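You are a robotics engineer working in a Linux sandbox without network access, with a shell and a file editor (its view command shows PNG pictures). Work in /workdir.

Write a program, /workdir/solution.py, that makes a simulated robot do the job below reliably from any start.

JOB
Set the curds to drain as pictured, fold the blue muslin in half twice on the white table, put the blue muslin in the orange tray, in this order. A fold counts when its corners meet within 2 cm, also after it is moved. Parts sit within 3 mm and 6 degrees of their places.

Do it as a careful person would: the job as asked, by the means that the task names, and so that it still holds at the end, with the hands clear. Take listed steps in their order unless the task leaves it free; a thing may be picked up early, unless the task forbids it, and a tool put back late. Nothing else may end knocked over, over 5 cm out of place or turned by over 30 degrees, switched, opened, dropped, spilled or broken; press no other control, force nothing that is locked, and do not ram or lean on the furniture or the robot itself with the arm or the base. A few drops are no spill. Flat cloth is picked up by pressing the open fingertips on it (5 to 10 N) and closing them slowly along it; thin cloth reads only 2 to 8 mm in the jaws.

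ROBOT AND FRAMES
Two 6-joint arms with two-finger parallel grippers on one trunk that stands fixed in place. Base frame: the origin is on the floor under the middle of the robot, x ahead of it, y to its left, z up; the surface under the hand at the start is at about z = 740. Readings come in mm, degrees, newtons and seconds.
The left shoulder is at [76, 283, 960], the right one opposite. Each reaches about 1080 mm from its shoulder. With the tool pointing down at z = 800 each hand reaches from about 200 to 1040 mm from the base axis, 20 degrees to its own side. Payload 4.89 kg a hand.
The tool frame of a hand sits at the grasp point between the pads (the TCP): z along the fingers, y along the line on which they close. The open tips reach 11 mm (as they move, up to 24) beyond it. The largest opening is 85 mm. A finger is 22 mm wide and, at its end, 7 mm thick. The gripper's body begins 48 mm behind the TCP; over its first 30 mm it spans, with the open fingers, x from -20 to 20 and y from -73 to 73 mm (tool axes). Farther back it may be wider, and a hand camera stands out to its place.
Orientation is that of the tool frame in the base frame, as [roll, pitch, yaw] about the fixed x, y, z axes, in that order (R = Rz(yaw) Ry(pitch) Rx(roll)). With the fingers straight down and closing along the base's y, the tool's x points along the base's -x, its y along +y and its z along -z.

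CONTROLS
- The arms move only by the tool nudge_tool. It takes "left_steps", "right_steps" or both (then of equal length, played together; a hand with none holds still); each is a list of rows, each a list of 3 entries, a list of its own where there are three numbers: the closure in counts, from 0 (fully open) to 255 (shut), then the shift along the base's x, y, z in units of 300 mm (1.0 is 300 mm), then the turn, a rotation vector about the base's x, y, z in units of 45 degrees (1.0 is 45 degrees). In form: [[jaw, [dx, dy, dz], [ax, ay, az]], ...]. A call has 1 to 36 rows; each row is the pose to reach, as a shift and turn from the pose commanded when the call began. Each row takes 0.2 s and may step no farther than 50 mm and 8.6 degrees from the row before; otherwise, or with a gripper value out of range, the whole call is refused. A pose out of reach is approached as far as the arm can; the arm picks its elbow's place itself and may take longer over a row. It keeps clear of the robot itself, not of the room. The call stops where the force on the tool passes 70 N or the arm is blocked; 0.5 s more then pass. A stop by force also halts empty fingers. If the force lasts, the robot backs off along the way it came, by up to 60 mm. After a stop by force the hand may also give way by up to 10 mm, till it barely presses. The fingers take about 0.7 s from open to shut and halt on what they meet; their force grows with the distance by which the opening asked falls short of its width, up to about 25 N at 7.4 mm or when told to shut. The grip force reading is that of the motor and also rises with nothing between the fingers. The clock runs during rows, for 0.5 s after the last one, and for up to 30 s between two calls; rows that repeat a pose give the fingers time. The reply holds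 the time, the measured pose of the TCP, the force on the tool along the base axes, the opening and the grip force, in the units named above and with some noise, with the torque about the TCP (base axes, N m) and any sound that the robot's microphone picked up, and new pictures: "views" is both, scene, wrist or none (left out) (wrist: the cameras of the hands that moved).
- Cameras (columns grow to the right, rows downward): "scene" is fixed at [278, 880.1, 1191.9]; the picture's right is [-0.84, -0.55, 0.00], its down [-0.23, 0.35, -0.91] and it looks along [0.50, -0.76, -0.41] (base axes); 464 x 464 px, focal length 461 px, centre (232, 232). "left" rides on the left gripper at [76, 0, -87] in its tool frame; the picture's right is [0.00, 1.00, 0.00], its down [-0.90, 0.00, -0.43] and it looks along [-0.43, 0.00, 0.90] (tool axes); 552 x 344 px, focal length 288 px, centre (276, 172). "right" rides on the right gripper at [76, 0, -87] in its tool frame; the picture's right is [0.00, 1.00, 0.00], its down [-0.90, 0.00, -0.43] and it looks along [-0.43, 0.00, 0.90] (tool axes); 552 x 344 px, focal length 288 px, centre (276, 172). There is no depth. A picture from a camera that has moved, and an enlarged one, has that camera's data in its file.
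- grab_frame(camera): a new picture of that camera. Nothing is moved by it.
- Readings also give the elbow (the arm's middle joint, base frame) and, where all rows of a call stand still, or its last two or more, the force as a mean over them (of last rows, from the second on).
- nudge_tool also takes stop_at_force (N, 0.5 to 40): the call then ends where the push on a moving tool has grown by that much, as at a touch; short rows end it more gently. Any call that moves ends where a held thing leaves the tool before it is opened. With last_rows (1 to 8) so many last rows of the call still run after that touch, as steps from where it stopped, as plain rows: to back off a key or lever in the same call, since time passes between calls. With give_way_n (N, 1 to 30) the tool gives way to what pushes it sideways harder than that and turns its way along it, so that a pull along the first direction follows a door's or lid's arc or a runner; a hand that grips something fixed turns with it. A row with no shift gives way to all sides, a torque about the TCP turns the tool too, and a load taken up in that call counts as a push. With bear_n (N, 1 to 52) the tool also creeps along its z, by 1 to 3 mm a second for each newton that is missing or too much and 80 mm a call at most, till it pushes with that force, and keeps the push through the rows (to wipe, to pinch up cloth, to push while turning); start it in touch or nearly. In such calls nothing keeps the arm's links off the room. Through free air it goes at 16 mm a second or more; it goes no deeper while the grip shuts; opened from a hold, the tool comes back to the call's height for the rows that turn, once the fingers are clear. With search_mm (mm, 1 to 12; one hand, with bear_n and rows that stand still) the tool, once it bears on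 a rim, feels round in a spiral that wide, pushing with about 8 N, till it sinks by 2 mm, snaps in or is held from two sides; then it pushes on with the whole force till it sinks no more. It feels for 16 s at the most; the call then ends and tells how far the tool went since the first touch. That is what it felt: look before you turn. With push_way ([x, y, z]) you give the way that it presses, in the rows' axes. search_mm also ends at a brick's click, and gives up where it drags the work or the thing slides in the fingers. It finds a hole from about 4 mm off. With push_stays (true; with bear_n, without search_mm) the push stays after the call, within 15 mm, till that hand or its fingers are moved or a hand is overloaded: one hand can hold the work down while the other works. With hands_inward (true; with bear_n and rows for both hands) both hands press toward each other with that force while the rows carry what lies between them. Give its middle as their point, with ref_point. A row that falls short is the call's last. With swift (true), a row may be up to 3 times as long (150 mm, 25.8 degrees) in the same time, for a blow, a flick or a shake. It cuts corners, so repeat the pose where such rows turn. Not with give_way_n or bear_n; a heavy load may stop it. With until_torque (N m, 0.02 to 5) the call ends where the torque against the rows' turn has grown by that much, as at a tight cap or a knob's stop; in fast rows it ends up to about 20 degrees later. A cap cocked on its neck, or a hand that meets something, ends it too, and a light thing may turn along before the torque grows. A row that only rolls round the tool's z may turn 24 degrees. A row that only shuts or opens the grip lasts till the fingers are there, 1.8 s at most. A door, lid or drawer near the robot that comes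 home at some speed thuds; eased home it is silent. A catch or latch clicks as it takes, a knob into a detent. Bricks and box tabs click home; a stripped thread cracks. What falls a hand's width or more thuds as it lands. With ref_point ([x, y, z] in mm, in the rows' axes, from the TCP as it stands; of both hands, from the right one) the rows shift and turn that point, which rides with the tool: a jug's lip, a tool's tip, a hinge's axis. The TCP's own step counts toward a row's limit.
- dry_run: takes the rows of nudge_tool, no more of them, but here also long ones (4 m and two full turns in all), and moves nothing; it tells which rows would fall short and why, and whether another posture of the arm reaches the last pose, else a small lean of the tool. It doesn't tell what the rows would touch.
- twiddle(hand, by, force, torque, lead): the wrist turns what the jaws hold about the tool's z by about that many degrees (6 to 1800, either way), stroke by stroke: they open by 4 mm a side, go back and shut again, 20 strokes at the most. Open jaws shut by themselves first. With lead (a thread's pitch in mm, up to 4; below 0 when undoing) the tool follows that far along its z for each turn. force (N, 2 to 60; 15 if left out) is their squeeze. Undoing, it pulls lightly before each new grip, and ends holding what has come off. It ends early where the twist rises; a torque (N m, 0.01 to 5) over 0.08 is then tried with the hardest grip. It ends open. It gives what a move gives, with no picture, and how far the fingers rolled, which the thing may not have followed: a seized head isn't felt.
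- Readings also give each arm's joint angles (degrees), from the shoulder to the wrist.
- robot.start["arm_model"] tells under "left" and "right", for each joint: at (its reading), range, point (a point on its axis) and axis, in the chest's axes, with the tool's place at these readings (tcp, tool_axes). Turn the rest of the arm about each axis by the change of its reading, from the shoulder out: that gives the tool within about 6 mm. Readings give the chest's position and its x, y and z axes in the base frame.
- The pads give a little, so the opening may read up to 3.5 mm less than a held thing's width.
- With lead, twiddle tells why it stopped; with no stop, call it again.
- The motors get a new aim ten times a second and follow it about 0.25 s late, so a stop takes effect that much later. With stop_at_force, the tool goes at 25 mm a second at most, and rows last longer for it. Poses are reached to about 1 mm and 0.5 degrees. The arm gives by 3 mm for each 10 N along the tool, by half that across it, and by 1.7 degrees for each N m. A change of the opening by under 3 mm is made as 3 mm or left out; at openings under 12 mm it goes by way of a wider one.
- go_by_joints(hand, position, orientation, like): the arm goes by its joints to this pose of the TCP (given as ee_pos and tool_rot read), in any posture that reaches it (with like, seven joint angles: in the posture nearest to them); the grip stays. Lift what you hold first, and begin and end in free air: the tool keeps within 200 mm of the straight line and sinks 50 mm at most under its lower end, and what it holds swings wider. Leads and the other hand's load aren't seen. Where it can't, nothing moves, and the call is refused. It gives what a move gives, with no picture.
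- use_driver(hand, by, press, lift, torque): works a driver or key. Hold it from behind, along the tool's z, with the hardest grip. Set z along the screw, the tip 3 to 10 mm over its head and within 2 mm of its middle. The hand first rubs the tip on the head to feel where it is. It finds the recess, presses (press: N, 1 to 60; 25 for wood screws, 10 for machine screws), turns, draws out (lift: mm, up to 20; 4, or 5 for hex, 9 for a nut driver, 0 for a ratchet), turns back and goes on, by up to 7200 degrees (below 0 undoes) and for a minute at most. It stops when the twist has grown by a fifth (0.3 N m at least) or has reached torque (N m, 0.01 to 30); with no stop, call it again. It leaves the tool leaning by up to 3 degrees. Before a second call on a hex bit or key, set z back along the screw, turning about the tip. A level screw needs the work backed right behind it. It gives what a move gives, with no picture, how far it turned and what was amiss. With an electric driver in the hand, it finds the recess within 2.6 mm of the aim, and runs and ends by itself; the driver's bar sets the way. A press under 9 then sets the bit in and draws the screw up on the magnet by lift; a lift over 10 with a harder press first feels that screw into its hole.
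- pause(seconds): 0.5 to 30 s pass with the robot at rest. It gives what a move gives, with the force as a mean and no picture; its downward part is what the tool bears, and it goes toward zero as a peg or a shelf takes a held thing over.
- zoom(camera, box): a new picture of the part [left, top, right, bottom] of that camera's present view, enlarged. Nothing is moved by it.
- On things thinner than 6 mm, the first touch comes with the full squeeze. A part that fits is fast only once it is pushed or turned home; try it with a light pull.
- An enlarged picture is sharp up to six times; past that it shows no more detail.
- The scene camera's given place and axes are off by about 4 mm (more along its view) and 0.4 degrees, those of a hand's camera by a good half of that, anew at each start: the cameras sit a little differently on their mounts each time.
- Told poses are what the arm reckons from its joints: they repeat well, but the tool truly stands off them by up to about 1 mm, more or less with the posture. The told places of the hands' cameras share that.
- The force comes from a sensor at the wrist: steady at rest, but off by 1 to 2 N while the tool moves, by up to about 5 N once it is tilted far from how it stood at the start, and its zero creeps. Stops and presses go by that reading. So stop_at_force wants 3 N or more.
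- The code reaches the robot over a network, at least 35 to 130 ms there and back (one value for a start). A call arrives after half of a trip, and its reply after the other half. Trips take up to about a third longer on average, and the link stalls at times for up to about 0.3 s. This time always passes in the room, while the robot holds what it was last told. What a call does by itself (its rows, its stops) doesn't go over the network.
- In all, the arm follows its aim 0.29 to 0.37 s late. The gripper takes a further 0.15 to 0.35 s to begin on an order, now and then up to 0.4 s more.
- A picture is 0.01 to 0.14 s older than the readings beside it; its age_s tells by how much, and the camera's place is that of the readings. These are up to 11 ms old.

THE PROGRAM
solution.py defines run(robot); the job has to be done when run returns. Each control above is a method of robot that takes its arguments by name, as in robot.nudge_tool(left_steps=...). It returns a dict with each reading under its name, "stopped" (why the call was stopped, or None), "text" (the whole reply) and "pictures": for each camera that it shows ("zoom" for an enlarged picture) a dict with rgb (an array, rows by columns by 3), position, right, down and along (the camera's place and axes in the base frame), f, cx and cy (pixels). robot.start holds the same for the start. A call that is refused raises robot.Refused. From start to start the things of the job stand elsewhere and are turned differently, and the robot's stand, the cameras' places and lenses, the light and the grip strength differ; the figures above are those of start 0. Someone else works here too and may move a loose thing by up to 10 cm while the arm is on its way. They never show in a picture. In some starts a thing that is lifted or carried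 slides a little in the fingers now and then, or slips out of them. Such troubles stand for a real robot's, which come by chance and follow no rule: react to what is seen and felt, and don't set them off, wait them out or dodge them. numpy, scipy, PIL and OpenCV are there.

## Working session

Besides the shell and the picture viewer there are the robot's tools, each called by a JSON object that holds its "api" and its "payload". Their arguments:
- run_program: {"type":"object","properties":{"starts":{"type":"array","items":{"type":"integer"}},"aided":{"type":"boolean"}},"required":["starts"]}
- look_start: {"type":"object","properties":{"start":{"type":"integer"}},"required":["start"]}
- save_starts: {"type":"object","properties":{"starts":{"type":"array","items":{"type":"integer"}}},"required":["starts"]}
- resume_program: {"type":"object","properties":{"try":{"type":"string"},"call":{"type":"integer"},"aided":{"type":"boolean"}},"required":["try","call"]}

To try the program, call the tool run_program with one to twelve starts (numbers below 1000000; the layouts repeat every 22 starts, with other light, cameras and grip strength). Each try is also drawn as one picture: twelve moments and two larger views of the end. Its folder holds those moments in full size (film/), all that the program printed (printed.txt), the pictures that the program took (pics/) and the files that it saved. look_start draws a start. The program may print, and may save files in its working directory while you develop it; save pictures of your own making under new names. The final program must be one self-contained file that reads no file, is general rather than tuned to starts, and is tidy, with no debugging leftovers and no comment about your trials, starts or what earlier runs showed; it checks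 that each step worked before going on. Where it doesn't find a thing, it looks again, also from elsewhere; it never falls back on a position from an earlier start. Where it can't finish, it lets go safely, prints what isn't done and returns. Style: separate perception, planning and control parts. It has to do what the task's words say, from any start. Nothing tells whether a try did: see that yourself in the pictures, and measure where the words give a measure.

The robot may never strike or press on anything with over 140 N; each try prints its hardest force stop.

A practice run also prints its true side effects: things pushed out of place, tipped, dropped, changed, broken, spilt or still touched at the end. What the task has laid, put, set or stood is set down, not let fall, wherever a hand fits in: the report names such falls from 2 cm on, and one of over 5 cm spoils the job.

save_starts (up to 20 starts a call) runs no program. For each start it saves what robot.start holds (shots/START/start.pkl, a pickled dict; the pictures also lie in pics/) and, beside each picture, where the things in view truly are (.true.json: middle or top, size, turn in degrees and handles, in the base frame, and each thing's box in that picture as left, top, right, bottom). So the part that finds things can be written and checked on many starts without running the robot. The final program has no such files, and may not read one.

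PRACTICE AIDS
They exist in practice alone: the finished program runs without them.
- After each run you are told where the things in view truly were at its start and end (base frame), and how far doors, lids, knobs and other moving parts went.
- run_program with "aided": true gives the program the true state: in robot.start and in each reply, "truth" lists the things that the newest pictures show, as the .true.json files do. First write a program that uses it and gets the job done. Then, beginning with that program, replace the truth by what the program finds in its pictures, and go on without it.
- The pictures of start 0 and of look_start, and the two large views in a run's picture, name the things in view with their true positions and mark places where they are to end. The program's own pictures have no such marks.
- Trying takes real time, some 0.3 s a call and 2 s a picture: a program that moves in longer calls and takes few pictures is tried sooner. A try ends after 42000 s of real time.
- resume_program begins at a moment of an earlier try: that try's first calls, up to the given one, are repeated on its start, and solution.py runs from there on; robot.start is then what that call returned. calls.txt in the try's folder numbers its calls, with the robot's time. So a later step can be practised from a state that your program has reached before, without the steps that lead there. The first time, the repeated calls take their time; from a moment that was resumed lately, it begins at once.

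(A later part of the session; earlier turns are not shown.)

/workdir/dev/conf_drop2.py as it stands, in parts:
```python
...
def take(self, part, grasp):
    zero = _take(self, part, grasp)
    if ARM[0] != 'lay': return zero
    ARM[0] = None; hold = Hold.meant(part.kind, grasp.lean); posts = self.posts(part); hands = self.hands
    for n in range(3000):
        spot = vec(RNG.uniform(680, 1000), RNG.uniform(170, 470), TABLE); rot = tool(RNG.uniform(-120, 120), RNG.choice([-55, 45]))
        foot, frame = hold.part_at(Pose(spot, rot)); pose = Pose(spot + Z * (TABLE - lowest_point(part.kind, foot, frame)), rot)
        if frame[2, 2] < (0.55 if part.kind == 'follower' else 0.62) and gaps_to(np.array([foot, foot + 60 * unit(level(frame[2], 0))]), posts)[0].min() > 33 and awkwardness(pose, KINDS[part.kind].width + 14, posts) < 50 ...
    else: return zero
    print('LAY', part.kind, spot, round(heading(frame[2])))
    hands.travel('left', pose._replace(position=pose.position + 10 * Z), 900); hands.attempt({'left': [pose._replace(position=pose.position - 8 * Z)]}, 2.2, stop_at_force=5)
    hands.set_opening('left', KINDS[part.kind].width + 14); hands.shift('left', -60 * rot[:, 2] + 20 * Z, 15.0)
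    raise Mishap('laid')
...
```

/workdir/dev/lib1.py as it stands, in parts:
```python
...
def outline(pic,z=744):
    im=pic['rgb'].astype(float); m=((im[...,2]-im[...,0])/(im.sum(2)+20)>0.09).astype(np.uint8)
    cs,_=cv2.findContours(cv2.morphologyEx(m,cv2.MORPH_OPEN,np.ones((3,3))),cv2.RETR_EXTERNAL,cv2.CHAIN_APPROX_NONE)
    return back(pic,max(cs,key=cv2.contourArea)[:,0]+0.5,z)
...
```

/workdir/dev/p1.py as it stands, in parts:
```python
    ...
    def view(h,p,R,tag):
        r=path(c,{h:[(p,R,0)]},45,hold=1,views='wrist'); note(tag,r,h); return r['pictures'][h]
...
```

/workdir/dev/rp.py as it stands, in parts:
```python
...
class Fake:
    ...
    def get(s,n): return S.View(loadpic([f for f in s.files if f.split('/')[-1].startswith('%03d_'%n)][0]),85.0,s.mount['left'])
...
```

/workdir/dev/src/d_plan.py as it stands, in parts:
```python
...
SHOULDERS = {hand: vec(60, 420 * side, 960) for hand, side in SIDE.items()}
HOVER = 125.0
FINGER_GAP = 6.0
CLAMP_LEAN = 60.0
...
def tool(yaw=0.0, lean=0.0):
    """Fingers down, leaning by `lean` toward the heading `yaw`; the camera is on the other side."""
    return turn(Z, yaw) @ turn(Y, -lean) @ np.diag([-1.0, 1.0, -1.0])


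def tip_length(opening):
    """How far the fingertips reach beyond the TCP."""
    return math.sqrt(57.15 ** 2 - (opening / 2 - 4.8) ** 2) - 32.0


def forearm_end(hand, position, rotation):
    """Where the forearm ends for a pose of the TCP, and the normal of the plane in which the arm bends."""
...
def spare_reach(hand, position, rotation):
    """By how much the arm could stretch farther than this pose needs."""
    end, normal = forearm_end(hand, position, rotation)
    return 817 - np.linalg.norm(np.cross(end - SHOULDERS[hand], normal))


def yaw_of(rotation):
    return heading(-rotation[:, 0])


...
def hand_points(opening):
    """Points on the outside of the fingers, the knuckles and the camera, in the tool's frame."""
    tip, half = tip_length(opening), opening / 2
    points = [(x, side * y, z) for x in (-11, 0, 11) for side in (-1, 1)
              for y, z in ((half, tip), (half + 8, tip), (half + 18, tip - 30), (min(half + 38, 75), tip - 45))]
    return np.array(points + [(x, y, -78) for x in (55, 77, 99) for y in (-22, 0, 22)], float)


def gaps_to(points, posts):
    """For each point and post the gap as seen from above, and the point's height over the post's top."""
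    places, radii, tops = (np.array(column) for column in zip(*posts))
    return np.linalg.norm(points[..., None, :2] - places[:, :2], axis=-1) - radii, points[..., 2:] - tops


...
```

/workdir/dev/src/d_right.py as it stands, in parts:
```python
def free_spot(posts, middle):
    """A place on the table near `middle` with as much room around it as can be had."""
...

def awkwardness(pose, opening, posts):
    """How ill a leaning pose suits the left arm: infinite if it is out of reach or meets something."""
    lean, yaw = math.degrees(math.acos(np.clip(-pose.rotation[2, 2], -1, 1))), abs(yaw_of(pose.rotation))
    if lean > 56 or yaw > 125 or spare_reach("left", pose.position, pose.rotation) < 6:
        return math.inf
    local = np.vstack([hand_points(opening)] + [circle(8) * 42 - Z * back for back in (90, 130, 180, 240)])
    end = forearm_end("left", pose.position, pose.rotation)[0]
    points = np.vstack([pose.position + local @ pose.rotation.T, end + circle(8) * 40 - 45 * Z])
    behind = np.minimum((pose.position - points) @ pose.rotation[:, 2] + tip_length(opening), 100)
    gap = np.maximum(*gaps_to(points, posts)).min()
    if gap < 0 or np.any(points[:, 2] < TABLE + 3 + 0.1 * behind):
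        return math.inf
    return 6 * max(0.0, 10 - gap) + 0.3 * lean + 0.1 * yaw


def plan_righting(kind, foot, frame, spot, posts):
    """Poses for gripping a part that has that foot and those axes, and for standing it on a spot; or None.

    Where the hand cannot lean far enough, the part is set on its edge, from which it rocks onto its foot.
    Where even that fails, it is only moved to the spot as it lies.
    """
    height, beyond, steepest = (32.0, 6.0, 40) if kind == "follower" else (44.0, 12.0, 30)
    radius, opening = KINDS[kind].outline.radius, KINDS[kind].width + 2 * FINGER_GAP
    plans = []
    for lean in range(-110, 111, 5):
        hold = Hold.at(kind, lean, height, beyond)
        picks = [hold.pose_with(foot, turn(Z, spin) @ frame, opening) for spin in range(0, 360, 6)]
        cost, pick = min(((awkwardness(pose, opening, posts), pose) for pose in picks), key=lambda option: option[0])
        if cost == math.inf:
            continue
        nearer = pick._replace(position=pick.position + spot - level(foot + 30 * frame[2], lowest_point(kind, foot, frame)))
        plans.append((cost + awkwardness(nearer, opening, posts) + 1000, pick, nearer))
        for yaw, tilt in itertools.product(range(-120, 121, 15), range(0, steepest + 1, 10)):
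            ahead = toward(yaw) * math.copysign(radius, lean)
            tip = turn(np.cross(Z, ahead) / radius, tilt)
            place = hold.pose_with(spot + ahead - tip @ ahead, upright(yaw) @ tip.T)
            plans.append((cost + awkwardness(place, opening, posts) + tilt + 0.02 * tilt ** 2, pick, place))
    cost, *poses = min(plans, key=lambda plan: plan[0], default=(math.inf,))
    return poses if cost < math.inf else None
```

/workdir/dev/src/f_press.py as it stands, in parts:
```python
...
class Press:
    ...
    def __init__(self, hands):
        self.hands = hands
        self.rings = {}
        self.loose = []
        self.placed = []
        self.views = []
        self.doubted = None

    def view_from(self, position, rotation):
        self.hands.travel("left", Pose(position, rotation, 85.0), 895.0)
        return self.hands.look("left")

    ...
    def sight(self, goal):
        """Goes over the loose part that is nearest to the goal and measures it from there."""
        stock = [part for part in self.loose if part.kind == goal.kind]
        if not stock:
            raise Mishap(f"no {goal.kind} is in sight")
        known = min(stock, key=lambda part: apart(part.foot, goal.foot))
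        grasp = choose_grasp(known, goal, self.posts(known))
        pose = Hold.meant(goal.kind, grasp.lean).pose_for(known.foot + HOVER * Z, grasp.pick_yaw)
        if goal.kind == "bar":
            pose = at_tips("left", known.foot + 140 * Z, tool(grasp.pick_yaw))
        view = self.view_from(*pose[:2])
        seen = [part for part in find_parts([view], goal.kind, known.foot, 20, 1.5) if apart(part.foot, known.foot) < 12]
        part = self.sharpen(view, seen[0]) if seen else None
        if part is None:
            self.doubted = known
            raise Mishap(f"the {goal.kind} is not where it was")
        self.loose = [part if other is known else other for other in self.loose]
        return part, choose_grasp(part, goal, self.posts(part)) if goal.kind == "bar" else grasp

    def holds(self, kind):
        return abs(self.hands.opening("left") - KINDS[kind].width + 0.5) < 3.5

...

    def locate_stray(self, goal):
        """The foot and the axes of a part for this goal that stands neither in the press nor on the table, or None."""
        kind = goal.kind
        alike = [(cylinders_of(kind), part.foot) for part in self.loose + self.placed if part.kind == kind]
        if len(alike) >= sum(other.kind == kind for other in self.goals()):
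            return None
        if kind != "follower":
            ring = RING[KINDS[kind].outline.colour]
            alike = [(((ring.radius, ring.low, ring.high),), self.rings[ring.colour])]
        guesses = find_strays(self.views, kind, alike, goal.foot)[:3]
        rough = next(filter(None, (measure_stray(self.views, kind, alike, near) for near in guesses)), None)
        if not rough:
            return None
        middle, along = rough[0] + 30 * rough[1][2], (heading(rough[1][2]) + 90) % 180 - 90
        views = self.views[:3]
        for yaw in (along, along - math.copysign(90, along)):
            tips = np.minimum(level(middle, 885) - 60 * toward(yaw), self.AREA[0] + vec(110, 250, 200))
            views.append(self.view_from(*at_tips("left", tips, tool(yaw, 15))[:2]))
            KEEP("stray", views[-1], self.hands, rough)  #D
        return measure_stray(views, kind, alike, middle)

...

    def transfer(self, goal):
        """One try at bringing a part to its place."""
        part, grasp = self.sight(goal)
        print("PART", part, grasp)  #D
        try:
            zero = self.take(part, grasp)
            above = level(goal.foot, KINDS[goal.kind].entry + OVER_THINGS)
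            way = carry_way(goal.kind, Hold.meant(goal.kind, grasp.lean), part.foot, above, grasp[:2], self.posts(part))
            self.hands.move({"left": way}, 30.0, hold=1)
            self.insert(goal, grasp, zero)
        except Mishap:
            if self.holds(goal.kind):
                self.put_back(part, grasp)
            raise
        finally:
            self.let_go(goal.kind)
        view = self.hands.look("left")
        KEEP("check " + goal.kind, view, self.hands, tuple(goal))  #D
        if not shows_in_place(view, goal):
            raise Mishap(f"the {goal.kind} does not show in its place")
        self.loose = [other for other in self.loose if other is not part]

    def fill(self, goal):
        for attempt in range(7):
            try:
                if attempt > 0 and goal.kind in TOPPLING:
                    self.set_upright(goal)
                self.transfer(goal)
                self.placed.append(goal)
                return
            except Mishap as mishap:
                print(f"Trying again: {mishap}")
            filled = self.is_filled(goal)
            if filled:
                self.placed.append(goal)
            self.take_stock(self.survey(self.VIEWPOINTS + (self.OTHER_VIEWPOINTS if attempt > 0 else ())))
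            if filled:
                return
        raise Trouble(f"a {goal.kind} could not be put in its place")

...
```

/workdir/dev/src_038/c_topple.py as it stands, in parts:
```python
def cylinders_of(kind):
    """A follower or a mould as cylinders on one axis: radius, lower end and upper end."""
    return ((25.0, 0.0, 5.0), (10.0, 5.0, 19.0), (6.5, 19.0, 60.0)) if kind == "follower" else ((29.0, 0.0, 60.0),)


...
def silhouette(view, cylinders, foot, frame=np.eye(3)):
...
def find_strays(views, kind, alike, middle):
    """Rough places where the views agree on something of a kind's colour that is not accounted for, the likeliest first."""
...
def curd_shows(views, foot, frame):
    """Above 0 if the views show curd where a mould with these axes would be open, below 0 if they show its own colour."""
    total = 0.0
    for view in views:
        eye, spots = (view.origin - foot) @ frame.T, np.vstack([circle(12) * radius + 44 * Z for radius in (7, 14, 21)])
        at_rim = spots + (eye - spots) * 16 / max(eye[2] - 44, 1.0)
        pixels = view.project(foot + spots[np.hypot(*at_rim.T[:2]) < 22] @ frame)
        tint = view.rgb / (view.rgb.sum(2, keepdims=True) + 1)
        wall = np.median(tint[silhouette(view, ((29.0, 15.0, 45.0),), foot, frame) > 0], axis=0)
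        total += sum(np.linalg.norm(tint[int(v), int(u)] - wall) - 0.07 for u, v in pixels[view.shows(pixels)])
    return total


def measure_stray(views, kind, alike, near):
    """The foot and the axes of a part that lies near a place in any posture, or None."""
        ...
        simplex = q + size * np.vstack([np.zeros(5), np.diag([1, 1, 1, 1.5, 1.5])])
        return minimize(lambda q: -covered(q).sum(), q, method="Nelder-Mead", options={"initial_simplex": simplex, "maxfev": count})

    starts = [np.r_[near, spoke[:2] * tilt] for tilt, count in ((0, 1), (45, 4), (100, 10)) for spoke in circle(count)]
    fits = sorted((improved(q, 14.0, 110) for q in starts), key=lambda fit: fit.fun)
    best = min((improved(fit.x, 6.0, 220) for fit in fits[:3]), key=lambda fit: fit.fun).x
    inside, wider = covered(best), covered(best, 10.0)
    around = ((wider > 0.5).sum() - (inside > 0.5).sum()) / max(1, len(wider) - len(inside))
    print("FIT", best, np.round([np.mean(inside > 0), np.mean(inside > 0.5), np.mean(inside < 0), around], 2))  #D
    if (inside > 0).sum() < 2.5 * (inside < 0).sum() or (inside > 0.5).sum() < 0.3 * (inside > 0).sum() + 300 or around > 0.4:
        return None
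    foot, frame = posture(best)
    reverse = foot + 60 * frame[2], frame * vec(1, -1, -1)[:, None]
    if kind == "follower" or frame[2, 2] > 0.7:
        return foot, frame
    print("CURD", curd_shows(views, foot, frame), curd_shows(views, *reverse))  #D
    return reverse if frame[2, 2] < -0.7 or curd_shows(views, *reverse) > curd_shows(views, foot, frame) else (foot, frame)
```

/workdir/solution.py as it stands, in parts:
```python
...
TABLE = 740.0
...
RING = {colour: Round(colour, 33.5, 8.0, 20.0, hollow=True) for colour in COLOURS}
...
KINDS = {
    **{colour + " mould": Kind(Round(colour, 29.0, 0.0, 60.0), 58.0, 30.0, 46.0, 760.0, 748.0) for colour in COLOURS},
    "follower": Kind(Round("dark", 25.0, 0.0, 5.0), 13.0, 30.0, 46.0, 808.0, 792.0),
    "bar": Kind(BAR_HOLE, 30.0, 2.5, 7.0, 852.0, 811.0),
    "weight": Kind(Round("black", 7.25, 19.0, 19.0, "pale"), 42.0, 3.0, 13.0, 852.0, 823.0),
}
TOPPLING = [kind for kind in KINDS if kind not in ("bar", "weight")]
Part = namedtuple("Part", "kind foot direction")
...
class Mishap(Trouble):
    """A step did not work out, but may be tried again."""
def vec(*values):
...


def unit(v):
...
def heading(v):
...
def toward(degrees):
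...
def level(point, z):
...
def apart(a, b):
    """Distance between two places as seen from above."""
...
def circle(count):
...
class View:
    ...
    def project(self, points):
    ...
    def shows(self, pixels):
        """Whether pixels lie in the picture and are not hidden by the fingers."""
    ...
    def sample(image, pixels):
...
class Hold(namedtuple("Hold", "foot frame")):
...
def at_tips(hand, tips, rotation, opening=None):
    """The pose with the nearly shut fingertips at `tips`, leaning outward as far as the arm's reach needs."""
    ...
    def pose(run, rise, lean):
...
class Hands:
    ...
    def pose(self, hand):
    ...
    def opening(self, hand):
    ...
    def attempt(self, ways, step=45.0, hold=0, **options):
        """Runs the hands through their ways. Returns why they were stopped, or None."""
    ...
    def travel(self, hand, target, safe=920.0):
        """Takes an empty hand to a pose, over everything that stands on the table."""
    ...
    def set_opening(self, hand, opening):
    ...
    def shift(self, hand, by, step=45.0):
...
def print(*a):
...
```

```bash
cd /workdir; python3 - <<'EOF'
def sub(p,a,b):
    s=open(p).read(); assert s.count(a)==1,(p,a,s.count(a)); open(p,'w').write(s.replace(a,b))
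T='dev/src/c_topple.py'
sub(T,'''    print("FIT", best, np.round([np.mean(inside > 0), np.mean(inside > 0.5), np.mean(inside < 0), around], 2))  #D
    if (inside > 0).sum() < 2.5 * (inside < 0).sum() or (inside > 0.5).sum() < 0.3 * (inside > 0).sum() + 300 or around > 0.4:
''','''    print("FIT", best, (inside > 0).sum(), (inside > 0.5).sum(), (inside < 0).sum(), round(around, 2))  #D
    if (inside > 0).sum() < 1.5 * (inside < 0).sum() or (inside > 0.5).sum() < 500 or around > 0.4:
''')
sub(T,'''        tint = view.rgb / (view.rgb.sum(2, keepdims=True) + 1)
        wall = np.median(tint[silhouette(view, ((29.0, 15.0, 45.0),), foot, frame) > 0], axis=0)
        total += sum(np.linalg.norm(tint[int(v), int(u)] - wall) - 0.07 for u, v in pixels[view.shows(pixels)])
''','''        ridge = view.project(foot + np.outer(np.linspace(6, 54, 13), frame[2]) + 29 * unit(Z - frame[2] * frame[2, 2]))
        tint = np.moveaxis(view.rgb / (view.rgb.sum(2, keepdims=True) + 1), 2, 0)
        change = [view.sample(layer, pixels[view.shows(pixels)]) - np.median(view.sample(layer, ridge)) for layer in tint]
        print("TINT", len(change[0]), np.median(np.linalg.norm(change, axis=0)) * 100 if len(change[0]) else "")  #D
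        total += np.sum(np.linalg.norm(change, axis=0) - 0.06) * view.shows(ridge).all()
''')
sub(T,'''    if kind == "follower" or frame[2, 2] > 0.7:
        return foot, frame
    print("CURD", curd_shows(views, foot, frame), curd_shows(views, *reverse))  #D
    return reverse if frame[2, 2] < -0.7 or curd_shows(views, *reverse) > curd_shows(views, foot, frame) else (foot, frame)
''','''    if kind == "follower" or abs(frame[2, 2]) > 0.5:
        return reverse if kind != "follower" and frame[2, 2] < 0 else (foot, frame)
    print("CURD", round(100 * curd_shows(views, foot, frame)), round(100 * curd_shows(views, *reverse)))  #D
    return max((foot, frame), reverse, key=lambda option: curd_shows(views, *option))
''')
P='dev/src/d_right.py'
s=open(P).read(); a=s.index('def awkwardness'); b=s.index('def plan_righting')
s=s[:a]+'''def hand_body(opening):
    """Points all over the fingers, the gripper's body and the wrist, in the tool's frame, also as the hand draws back."""
    body = [(x, y, z) for x in (-20, 0, 20) for y in np.linspace(-73, 73, 13) for z in (-48, -78)]
    points = np.vstack([hand_points(opening), body] + [circle(16) * 42 - Z * back for back in (90, 130, 170, 210)])
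    return np.vstack([points - Z * back for back in np.linspace(0, STANDOFF, 4)])


def passing_height(posts):
    return max(post.top for post in posts) + 75


def awkwardness(pose, opening, posts):
    """How ill a leaning pose suits the left arm: infinite if it is out of reach or meets something."""
    position, rotation, _ = pose
    lean, yaw = math.degrees(math.acos(np.clip(-rotation[2, 2], -1, 1))), abs(yaw_of(rotation))
    back = position - STANDOFF * rotation[:, 2]
    stops = (position, back, level(position, passing_height(posts)), level(back, passing_height(posts)))
    if lean > 56 or yaw > 125 or any(spare_reach("left", stop, rotation) < 3 for stop in stops):
        return math.inf
    forearm = forearm_end("left", position, rotation)[0] + circle(16) * 40 - 45 * Z
    points = np.vstack([position + hand_body(opening) @ rotation.T, forearm])
    behind = np.minimum((position - points) @ rotation[:, 2] + tip_length(opening), 100)
    gap = np.maximum(*gaps_to(points, posts)).min()
    if gap < 0 or np.any(points[:, 2] < TABLE + 3 + 0.1 * behind):
        return math.inf
    return 6 * max(0.0, 12 - gap) + 0.3 * lean + 0.1 * yaw


'''+s[b:]
open(P,'w').write(s)
sub('dev/src/d_plan.py','HOVER = 125.0\n','HOVER, STANDOFF = 125.0, 40.0\n')
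F='dev/src/f_press.py'
sub(F,'        self.doubted = None\n\n    def view_from','\n    def view_from')
sub(F,'            self.doubted = known\n','')
s=open(F).read(); a=s.index('    def locate_stray'); b=s.index('    def transfer')
s=s[:a]+'''    def look_at_stray(self, middle, axis):
        """Views of a stray part from one of its ends and from its side."""
        along = (heading(axis) + 90) % 180 - 90
        for yaw in (along, along - math.copysign(90, along)):
            tips = np.minimum(level(middle, 885) - 60 * toward(yaw), self.AREA[0] + vec(110, 250, 200))
            yield self.view_from(*at_tips("left", tips, tool(yaw, 15))[:2])

    def locate_stray(self, goal, fussy):
        """The foot and the axes of a part for this goal that does not stand upright on the table, or None.
        When fussy, one that seems to stand there counts too."""
        kind, ring = goal.kind, RING.get(KINDS[goal.kind].outline.colour)
        homes = [part.foot for part in self.placed if part.kind == kind]
        alike = [(cylinders_of(kind), foot) for foot in homes]
        if ring:
            alike.append((((ring.radius, ring.low, ring.high),), self.rings[ring.colour]))

        def astray(foot, frame):
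            standing = frame[2, 2] > 0.992 and foot[2] < TABLE + 6
            return (fussy or not standing) and all(np.linalg.norm(foot - home) > 12 for home in homes)

        for near in find_strays(self.views, kind, alike, goal.foot)[:2 if ring else 5]:
            stray = measure_stray(self.views, kind, alike, near)
            if stray and astray(*stray):
                middle = stray[0] + 30 * stray[1][2]
                stray = measure_stray(self.views[:3] + list(self.look_at_stray(middle, stray[1][2])), kind, alike, middle)
            if stray and astray(*stray):
                return stray
        return None

    def set_upright(self, kind, foot, frame):
        """Stands a part that has toppled, or is perched on something, on a free spot of the table."""
        hands = self.hands
        self.loose = [part for part in self.loose if part.kind != kind or apart(part.foot, foot + 20 * frame[2]) > 30]
        posts = self.posts(None)
        spot, safe = free_spot(posts, self.AREA[0] + vec(-30, 80, 0)), passing_height(posts)
        plan = plan_righting(kind, foot, frame, spot, posts)
        print("RIGHT", foot + 30 * frame[2], frame[2] * 100, spot, plan and [(p.position, yaw_of(p.rotation), p.rotation[:, 2] * 100) for p in plan])  #D
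        if not plan:
            raise Mishap(f"there is no room to grip the stray {kind}")
        pick, place = plan
        hands.travel("left", pick._replace(position=pick.position - STANDOFF * pick.rotation[:, 2]), safe)
        try:
            hands.attempt({"left": [pick]}, 5.0, stop_at_force=6)
            hands.set_opening("left", KINDS[kind].width - 10)
            if not self.holds(kind):
                raise Mishap(f"the stray {kind} is not in the fingers")
            hands.travel("left", place._replace(position=place.position + 15 * Z), safe)
        finally:
            if self.holds(kind):
                hands.attempt({"left": [hands.pose("left")._replace(position=level(hands.pose("left").position, TABLE + 15))]},
                              2.2, stop_at_force=5)
            hands.set_opening("left", max(KINDS[kind].width, hands.opening("left")) + 14)
            hands.shift("left", -STANDOFF * hands.pose("left").rotation[:, 2], 10.0)
        self.loose.append(Part(kind, spot, 0.0))

'''+s[b:]
open(F,'w').write(s)
sub(F,'''                if attempt > 0 and goal.kind in TOPPLING:
                    self.set_upright(goal)
''','''                stray = attempt > 0 and goal.kind in TOPPLING and self.locate_stray(goal, attempt > 3)
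                if stray:
                    self.set_upright(goal.kind, *stray)
''')
s=open('dev/conf_drop2.py').read()
s=s.replace(s.split('\n')[1],"VARIANTS = {0: dict(lay='mould', end='follower'), 1: dict(lay='mould', end='follower'), 2: dict(lay='mould', drop='follower', end='bar'), 3: dict(drop='mould', end='follower'), 6: dict(drop='mould', end='follower'), 5: dict(drop='mould', lay='follower', end='bar'), 10: dict(drop='follower', end='bar'), 4: dict(lay='follower', end='bar'), 7: dict(drop='follower', end='bar'), 8: dict(drop='mould weight')}")
s=s.replace(" and spare_reach('left', level(spot, 900), rot) > 10","")
open('dev/conf_drop2.py','w').write(s)
EOF
cat dev/src/[a-y]_*.py > solution.py; cd dev; python3 d11.py | awk '{print}' | cut -c1-120
```

```text
follower 10 [693. 154.] hd -82 spot [750. 265.] pick yaw 96 lean 18 | place yaw 45 lean -55 tilt 39 0.7s
green mould 7 [853. 231.] hd 130 spot [730. 460.] pick yaw -49 lean 34 | place yaw -45 lean -55 tilt 0 2.0s
follower 5 [720. 331.] hd -169 spot [760. 330.] pick yaw 10 lean 44 | place yaw 45 lean -55 tilt 10 0.8s
red mould 5 [788. 191.] hd -158 spot [720. 460.] pick yaw 22 lean 18 | place yaw -14 lean -55 tilt 29 1.0s
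follower 10 [881. 400.] hd -142 spot [750. 265.] pick yaw 37 lean 34 | place yaw 45 lean -55 tilt 19 1.0s
green mould 5 [994. 408.] hd 130 spot [720. 460.] pick yaw -37 lean 46 | place yaw 0 lean -45 tilt 0 2.3s
follower 4 [754. 367.] hd -7 spot [760. 330.] pick yaw -7 lean -34 | place yaw -29 lean 54 tilt 19 1.0s
red mould 1 [880. 409.] hd 114 spot [870. 460.] pick yaw 114 lean -54 | place yaw 0 lean 34 tilt 0 1.9s
follower 7 [943. 262.] hd -164 spot [790. 252.] pick yaw 15 lean 44 | place yaw 75 lean -55 tilt 9 0.6s
green mould 4 [739. 410.] hd 175 spot [720. 434.] pick yaw 1 lean 45 | place yaw 0 lean -45 tilt 0 1.2s
follower 0 [930. 281.] hd 177 spot [780. 317.] pick yaw -1 lean 18 | place yaw -59 lean -55 tilt 40 0.5s
red mould 9 [961. 173.] hd -27 spot [720. 460.] pick yaw -23 lean 23 | place yaw -23 lean 23 tilt 89 0.2s
follower 9 [752. 248.] hd 106 spot [750. 239.] pick yaw -74 lean 29 | place yaw 29 lean -49 tilt 30 1.6s
green mould 8 [994. 378.] hd 115 spot [700. 460.] pick yaw -54 lean 41 | place yaw 0 lean -50 tilt 0 1.7s
follower 0 [992. 286.] hd 172 spot [780. 317.] pick yaw -8 lean 29 | place yaw 45 lean -50 tilt 30 0.6s
red mould 5 [792. 196.] hd 178 spot [720. 460.] pick yaw 7 lean 30 | place yaw -29 lean -55 tilt 10 0.8s
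follower 3 [821. 309.] hd 91 spot [780. 252.] pick yaw 91 lean -49 | place yaw 0 lean 49 tilt 9 1.6s
green mould 4 [732. 389.] hd -171 spot [720. 434.] pick yaw 14 lean 45 | place yaw 0 lean -45 tilt 0 1.6s
follower 2 [976. 191.] hd 177 spot [770. 460.] pick yaw -3 lean 15 | place yaw -45 lean -55 tilt 39 0.6s
red mould 9 [833. 219.] hd 30 spot [720. 460.] pick yaw 27 lean -25 | place yaw 0 lean 55 tilt 9 0.8s
follower 2 [866. 202.] hd -173 spot [770. 460.] pick yaw 5 lean 15 | place yaw -45 lean -55 tilt 40 0.5s
green mould 0 [997. 221.] hd -63 spot [700. 460.]  0.2s
follower 4 [948. 360.] hd 174 spot [760. 330.] pick yaw -5 lean 43 | place yaw 45 lean -55 tilt 10 0.7s
red mould 9 [882. 246.] hd 139 spot [720. 460.] pick yaw -36 lean 30 | place yaw -15 lean -49 tilt 9 1.2s
follower 1 [929. 196.] hd -98 spot [870. 460.] pick yaw -97 lean -24 | place yaw 0 lean 55 tilt 30 0.6s
green mould 6 [715. 319.] hd 93 spot [700. 460.] pick yaw -76 lean 41 | place yaw 0 lean -50 tilt 0 3.0s
follower 2 [743. 412.] hd 70 spot [770. 460.] pick yaw 70 lean -49 | place yaw 0 lean 49 tilt 9 1.8s
red mould 4 [702. 359.] hd -110 spot [720. 434.] pick yaw 79 lean 34 | place yaw 0 lean -49 tilt 10 2.6s
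follower 8 [774. 225.] hd -36 spot [760. 252.] pick yaw -37 lean -29 | place yaw 0 lean 50 tilt 30 0.4s
green mould 9 [835. 199.] hd -175 spot [720. 460.] pick yaw 7 lean 25 | place yaw -29 lean -55 tilt 9 1.1s
follower 11 [1000.  360.] hd -5 spot [750. 239.]  0.1s
red mould 11 [727. 226.] hd 80 spot [730. 460.] pick yaw 76 lean -30 | place yaw 0 lean 49 tilt 9 2.2s
follower 2 [778. 212.] hd -33 spot [770. 460.] pick yaw -33 lean -15 | place yaw 0 lean 55 tilt 39 0.4s
green mould 8 [720. 379.] hd 114 spot [700. 460.] pick yaw -55 lean 41 | place yaw 0 lean -50 tilt 0 2.4s
follower 7 [783. 192.] hd 124 spot [790. 252.] pick yaw 124 lean -54 | place yaw 0 lean 45 tilt 9 1.5s
red mould 3 [974. 228.] hd 177 spot [700. 460.] pick yaw -2 lean 40 | place yaw 0 lean -50 tilt 0 1.0s
follower 3 [775. 311.] hd -109 spot [780. 252.] pick yaw -109 lean -54 | place yaw 0 lean 45 tilt 10 1.6s
green mould 9 [886. 207.] hd 116 spot [720. 460.] pick yaw 104 lean -46 | place yaw 0 lean 45 tilt 0 2.1s
follower 6 [738. 359.] hd -168 spot [780. 291.] pick yaw 11 lean 44 | place yaw 59 lean -55 tilt 9 0.7s
red mould 1 [861. 202.] hd -174 spot [870. 460.] pick yaw 7 lean 18 | place yaw -75 lean -55 tilt 30 0.6s
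```

```bash
cd /workdir; ls; ls dev dev/src; wc -l dev/src/*; cat dev/conf_drop2.py; cat dev/mk.sh; cat dev/lg.sh
```

```text
__pycache__
dev
log.txt
pics
runs
shots
solution.py
start0
dev:
a1.py
a2.py
a3.py
a4.py
a5.py
a6.py
a7.py
a8.py
a9.py
b1.py
b10.py
b2.py
b3.py
b4.py
b5.py
b6.py
b7.py
b8.py
b9.py
c1.py
c2.py
c3.py
c4.py
c5.py
c6.py
cl.py
conf.py
conf_drop.py
conf_drop2.py
conf_old.py
d1.py
d10.py
d11.py
d12.py
d2.py
d3.py
d4.py
d5.py
d6.py
d7.py
d8.py
d9.py
e1.py
e10.py
e11.py
e2.py
e3.py
e4.py
e5.py
e6.py
e7.py
e8.py
e9.py
final_036.py
g.png
g1.png
grid.py
h.png
lg.sh
lib0.py
lib1.py
log.txt
m1.png
m2.png
m3.png
mk.sh
mkres.sh
mont.py
mounts.pkl
p1.py
pk.py
res_body.py
res_head.py
rp.py
rv.sh
src
src_023
src_024
src_025
src_033
src_038
st.py
util.py

dev/src:
a_head.py
b_see.py
c_held.py
c_map.py
c_topple.py
d_plan.py
d_right.py
d_sheet.py
e_control.py
f_press.py
g_muslin.py
y_run.py
z_dev.py
   86 dev/src/a_head.py
  214 dev/src/b_see.py
   93 dev/src/c_held.py
   87 dev/src/c_map.py
   96 dev/src/c_topple.py
  177 dev/src/d_plan.py
   63 dev/src/d_right.py
   79 dev/src/d_sheet.py
  145 dev/src/e_control.py
  278 dev/src/f_press.py
  241 dev/src/g_muslin.py
   20 dev/src/y_run.py
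   62 dev/src/z_dev.py
 1641 total
MODE = "press"; TUNE = {}
VARIANTS = {0: dict(lay='mould', end='follower'), 1: dict(lay='mould', end='follower'), 2: dict(lay='mould', drop='follower', end='bar'), 3: dict(drop='mould', end='follower'), 6: dict(drop='mould', end='follower'), 5: dict(drop='mould', lay='follower', end='bar'), 10: dict(drop='follower', end='bar'), 4: dict(lay='follower', end='bar'), 7: dict(drop='follower', end='bar'), 8: dict(drop='mould weight')}
NAMES = {'follower': 'stemmed follower', 'weight': 'ring weight', 'bar': 'pressing bar'}
_carry = carry_way; ARM = [None]; RNG = np.random.default_rng()
def carry_way(kind, hold, start, end, yaws, posts):
    way = _carry(kind, hold, start, end, yaws, posts)
    if ARM[0] is None or ARM[0] == 'lay': return way
    dist = np.array([apart(hold.part_at(p)[0], end) for p in way]); k = int(np.abs(dist - ARM[0]).argmin()); ARM[0] = None
    print('DROP', kind, k, dist[k].round(), hold.part_at(way[k])[0])
    return way[:k] + [p._replace(opening=KINDS[kind].width + 9) for p in (way + way[-1:] * 3)[k:k + 3]]
_take = Press.take
def take(self, part, grasp):
    zero = _take(self, part, grasp)
    if ARM[0] != 'lay': return zero
    ARM[0] = None; hold = Hold.meant(part.kind, grasp.lean); posts = self.posts(part); hands = self.hands
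    for n in range(3000):
        spot = vec(RNG.uniform(680, 1000), RNG.uniform(170, 470), TABLE); rot = tool(RNG.uniform(-120, 120), RNG.choice([-55, 45]))
        foot, frame = hold.part_at(Pose(spot, rot)); pose = Pose(spot + Z * (TABLE - lowest_point(part.kind, foot, frame)), rot)
        if frame[2, 2] < (0.55 if part.kind == 'follower' else 0.62) and gaps_to(np.array([foot, foot + 60 * unit(level(frame[2], 0))]), posts)[0].min() > 33 and awkwardness(pose, KINDS[part.kind].width + 14, posts) < 50: break
    else: return zero
    print('LAY', part.kind, spot, round(heading(frame[2])))
    hands.travel('left', pose._replace(position=pose.position + 10 * Z), 900); hands.attempt({'left': [pose._replace(position=pose.position - 8 * Z)]}, 2.2, stop_at_force=5)
    hands.set_opening('left', KINDS[part.kind].width + 14); hands.shift('left', -60 * rot[:, 2] + 20 * Z, 15.0)
    raise Mishap('laid')
Press.take = take
_fill = Press.fill
def fill(self, goal):
    if TUNE.get('end') == goal.kind: raise Trouble('study over')
    short = goal.kind.split()[-1]
    ARM[0] = 'lay' if short in TUNE.get('lay', '') else RNG.uniform(15, 50) if short in TUNE.get('drop', '') else None
    _fill(self, goal); print('FILLED', goal.kind)
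Press.fill = fill
cd /workdir
if [ "$1" = final ]; then cat dev/src/[a-y]_*.py | grep -v '  #D$' > solution.py
else cat dev/src/[a-y]_*.py > solution.py; sed '/^#CONF/r dev/conf.py' dev/src/z_dev.py >> solution.py; fi
python3 -m py_compile solution.py
for s in $2; do echo "== $s"; awk '/^(DROP|LAY)/{f=1} f' /workdir/runs/$1_start$s/log.txt | grep -E '^(DROP|LAY|Trying|RIGHT|FILLED|CURD|Trace|Not done|   T )' | sed -E 's/array|np.float64|stemmed |curd //g; s/[()]//g; s/\. +/ /g; s/\.,/,/g; s/ +/ /g; s/([0-9])\.[0-9]+/\1/g' | awk '/^ T/{t=$0; n[$2]=t; next} {for(k in n) print n[k]; delete n; print}' | cut -c1-200; done
```

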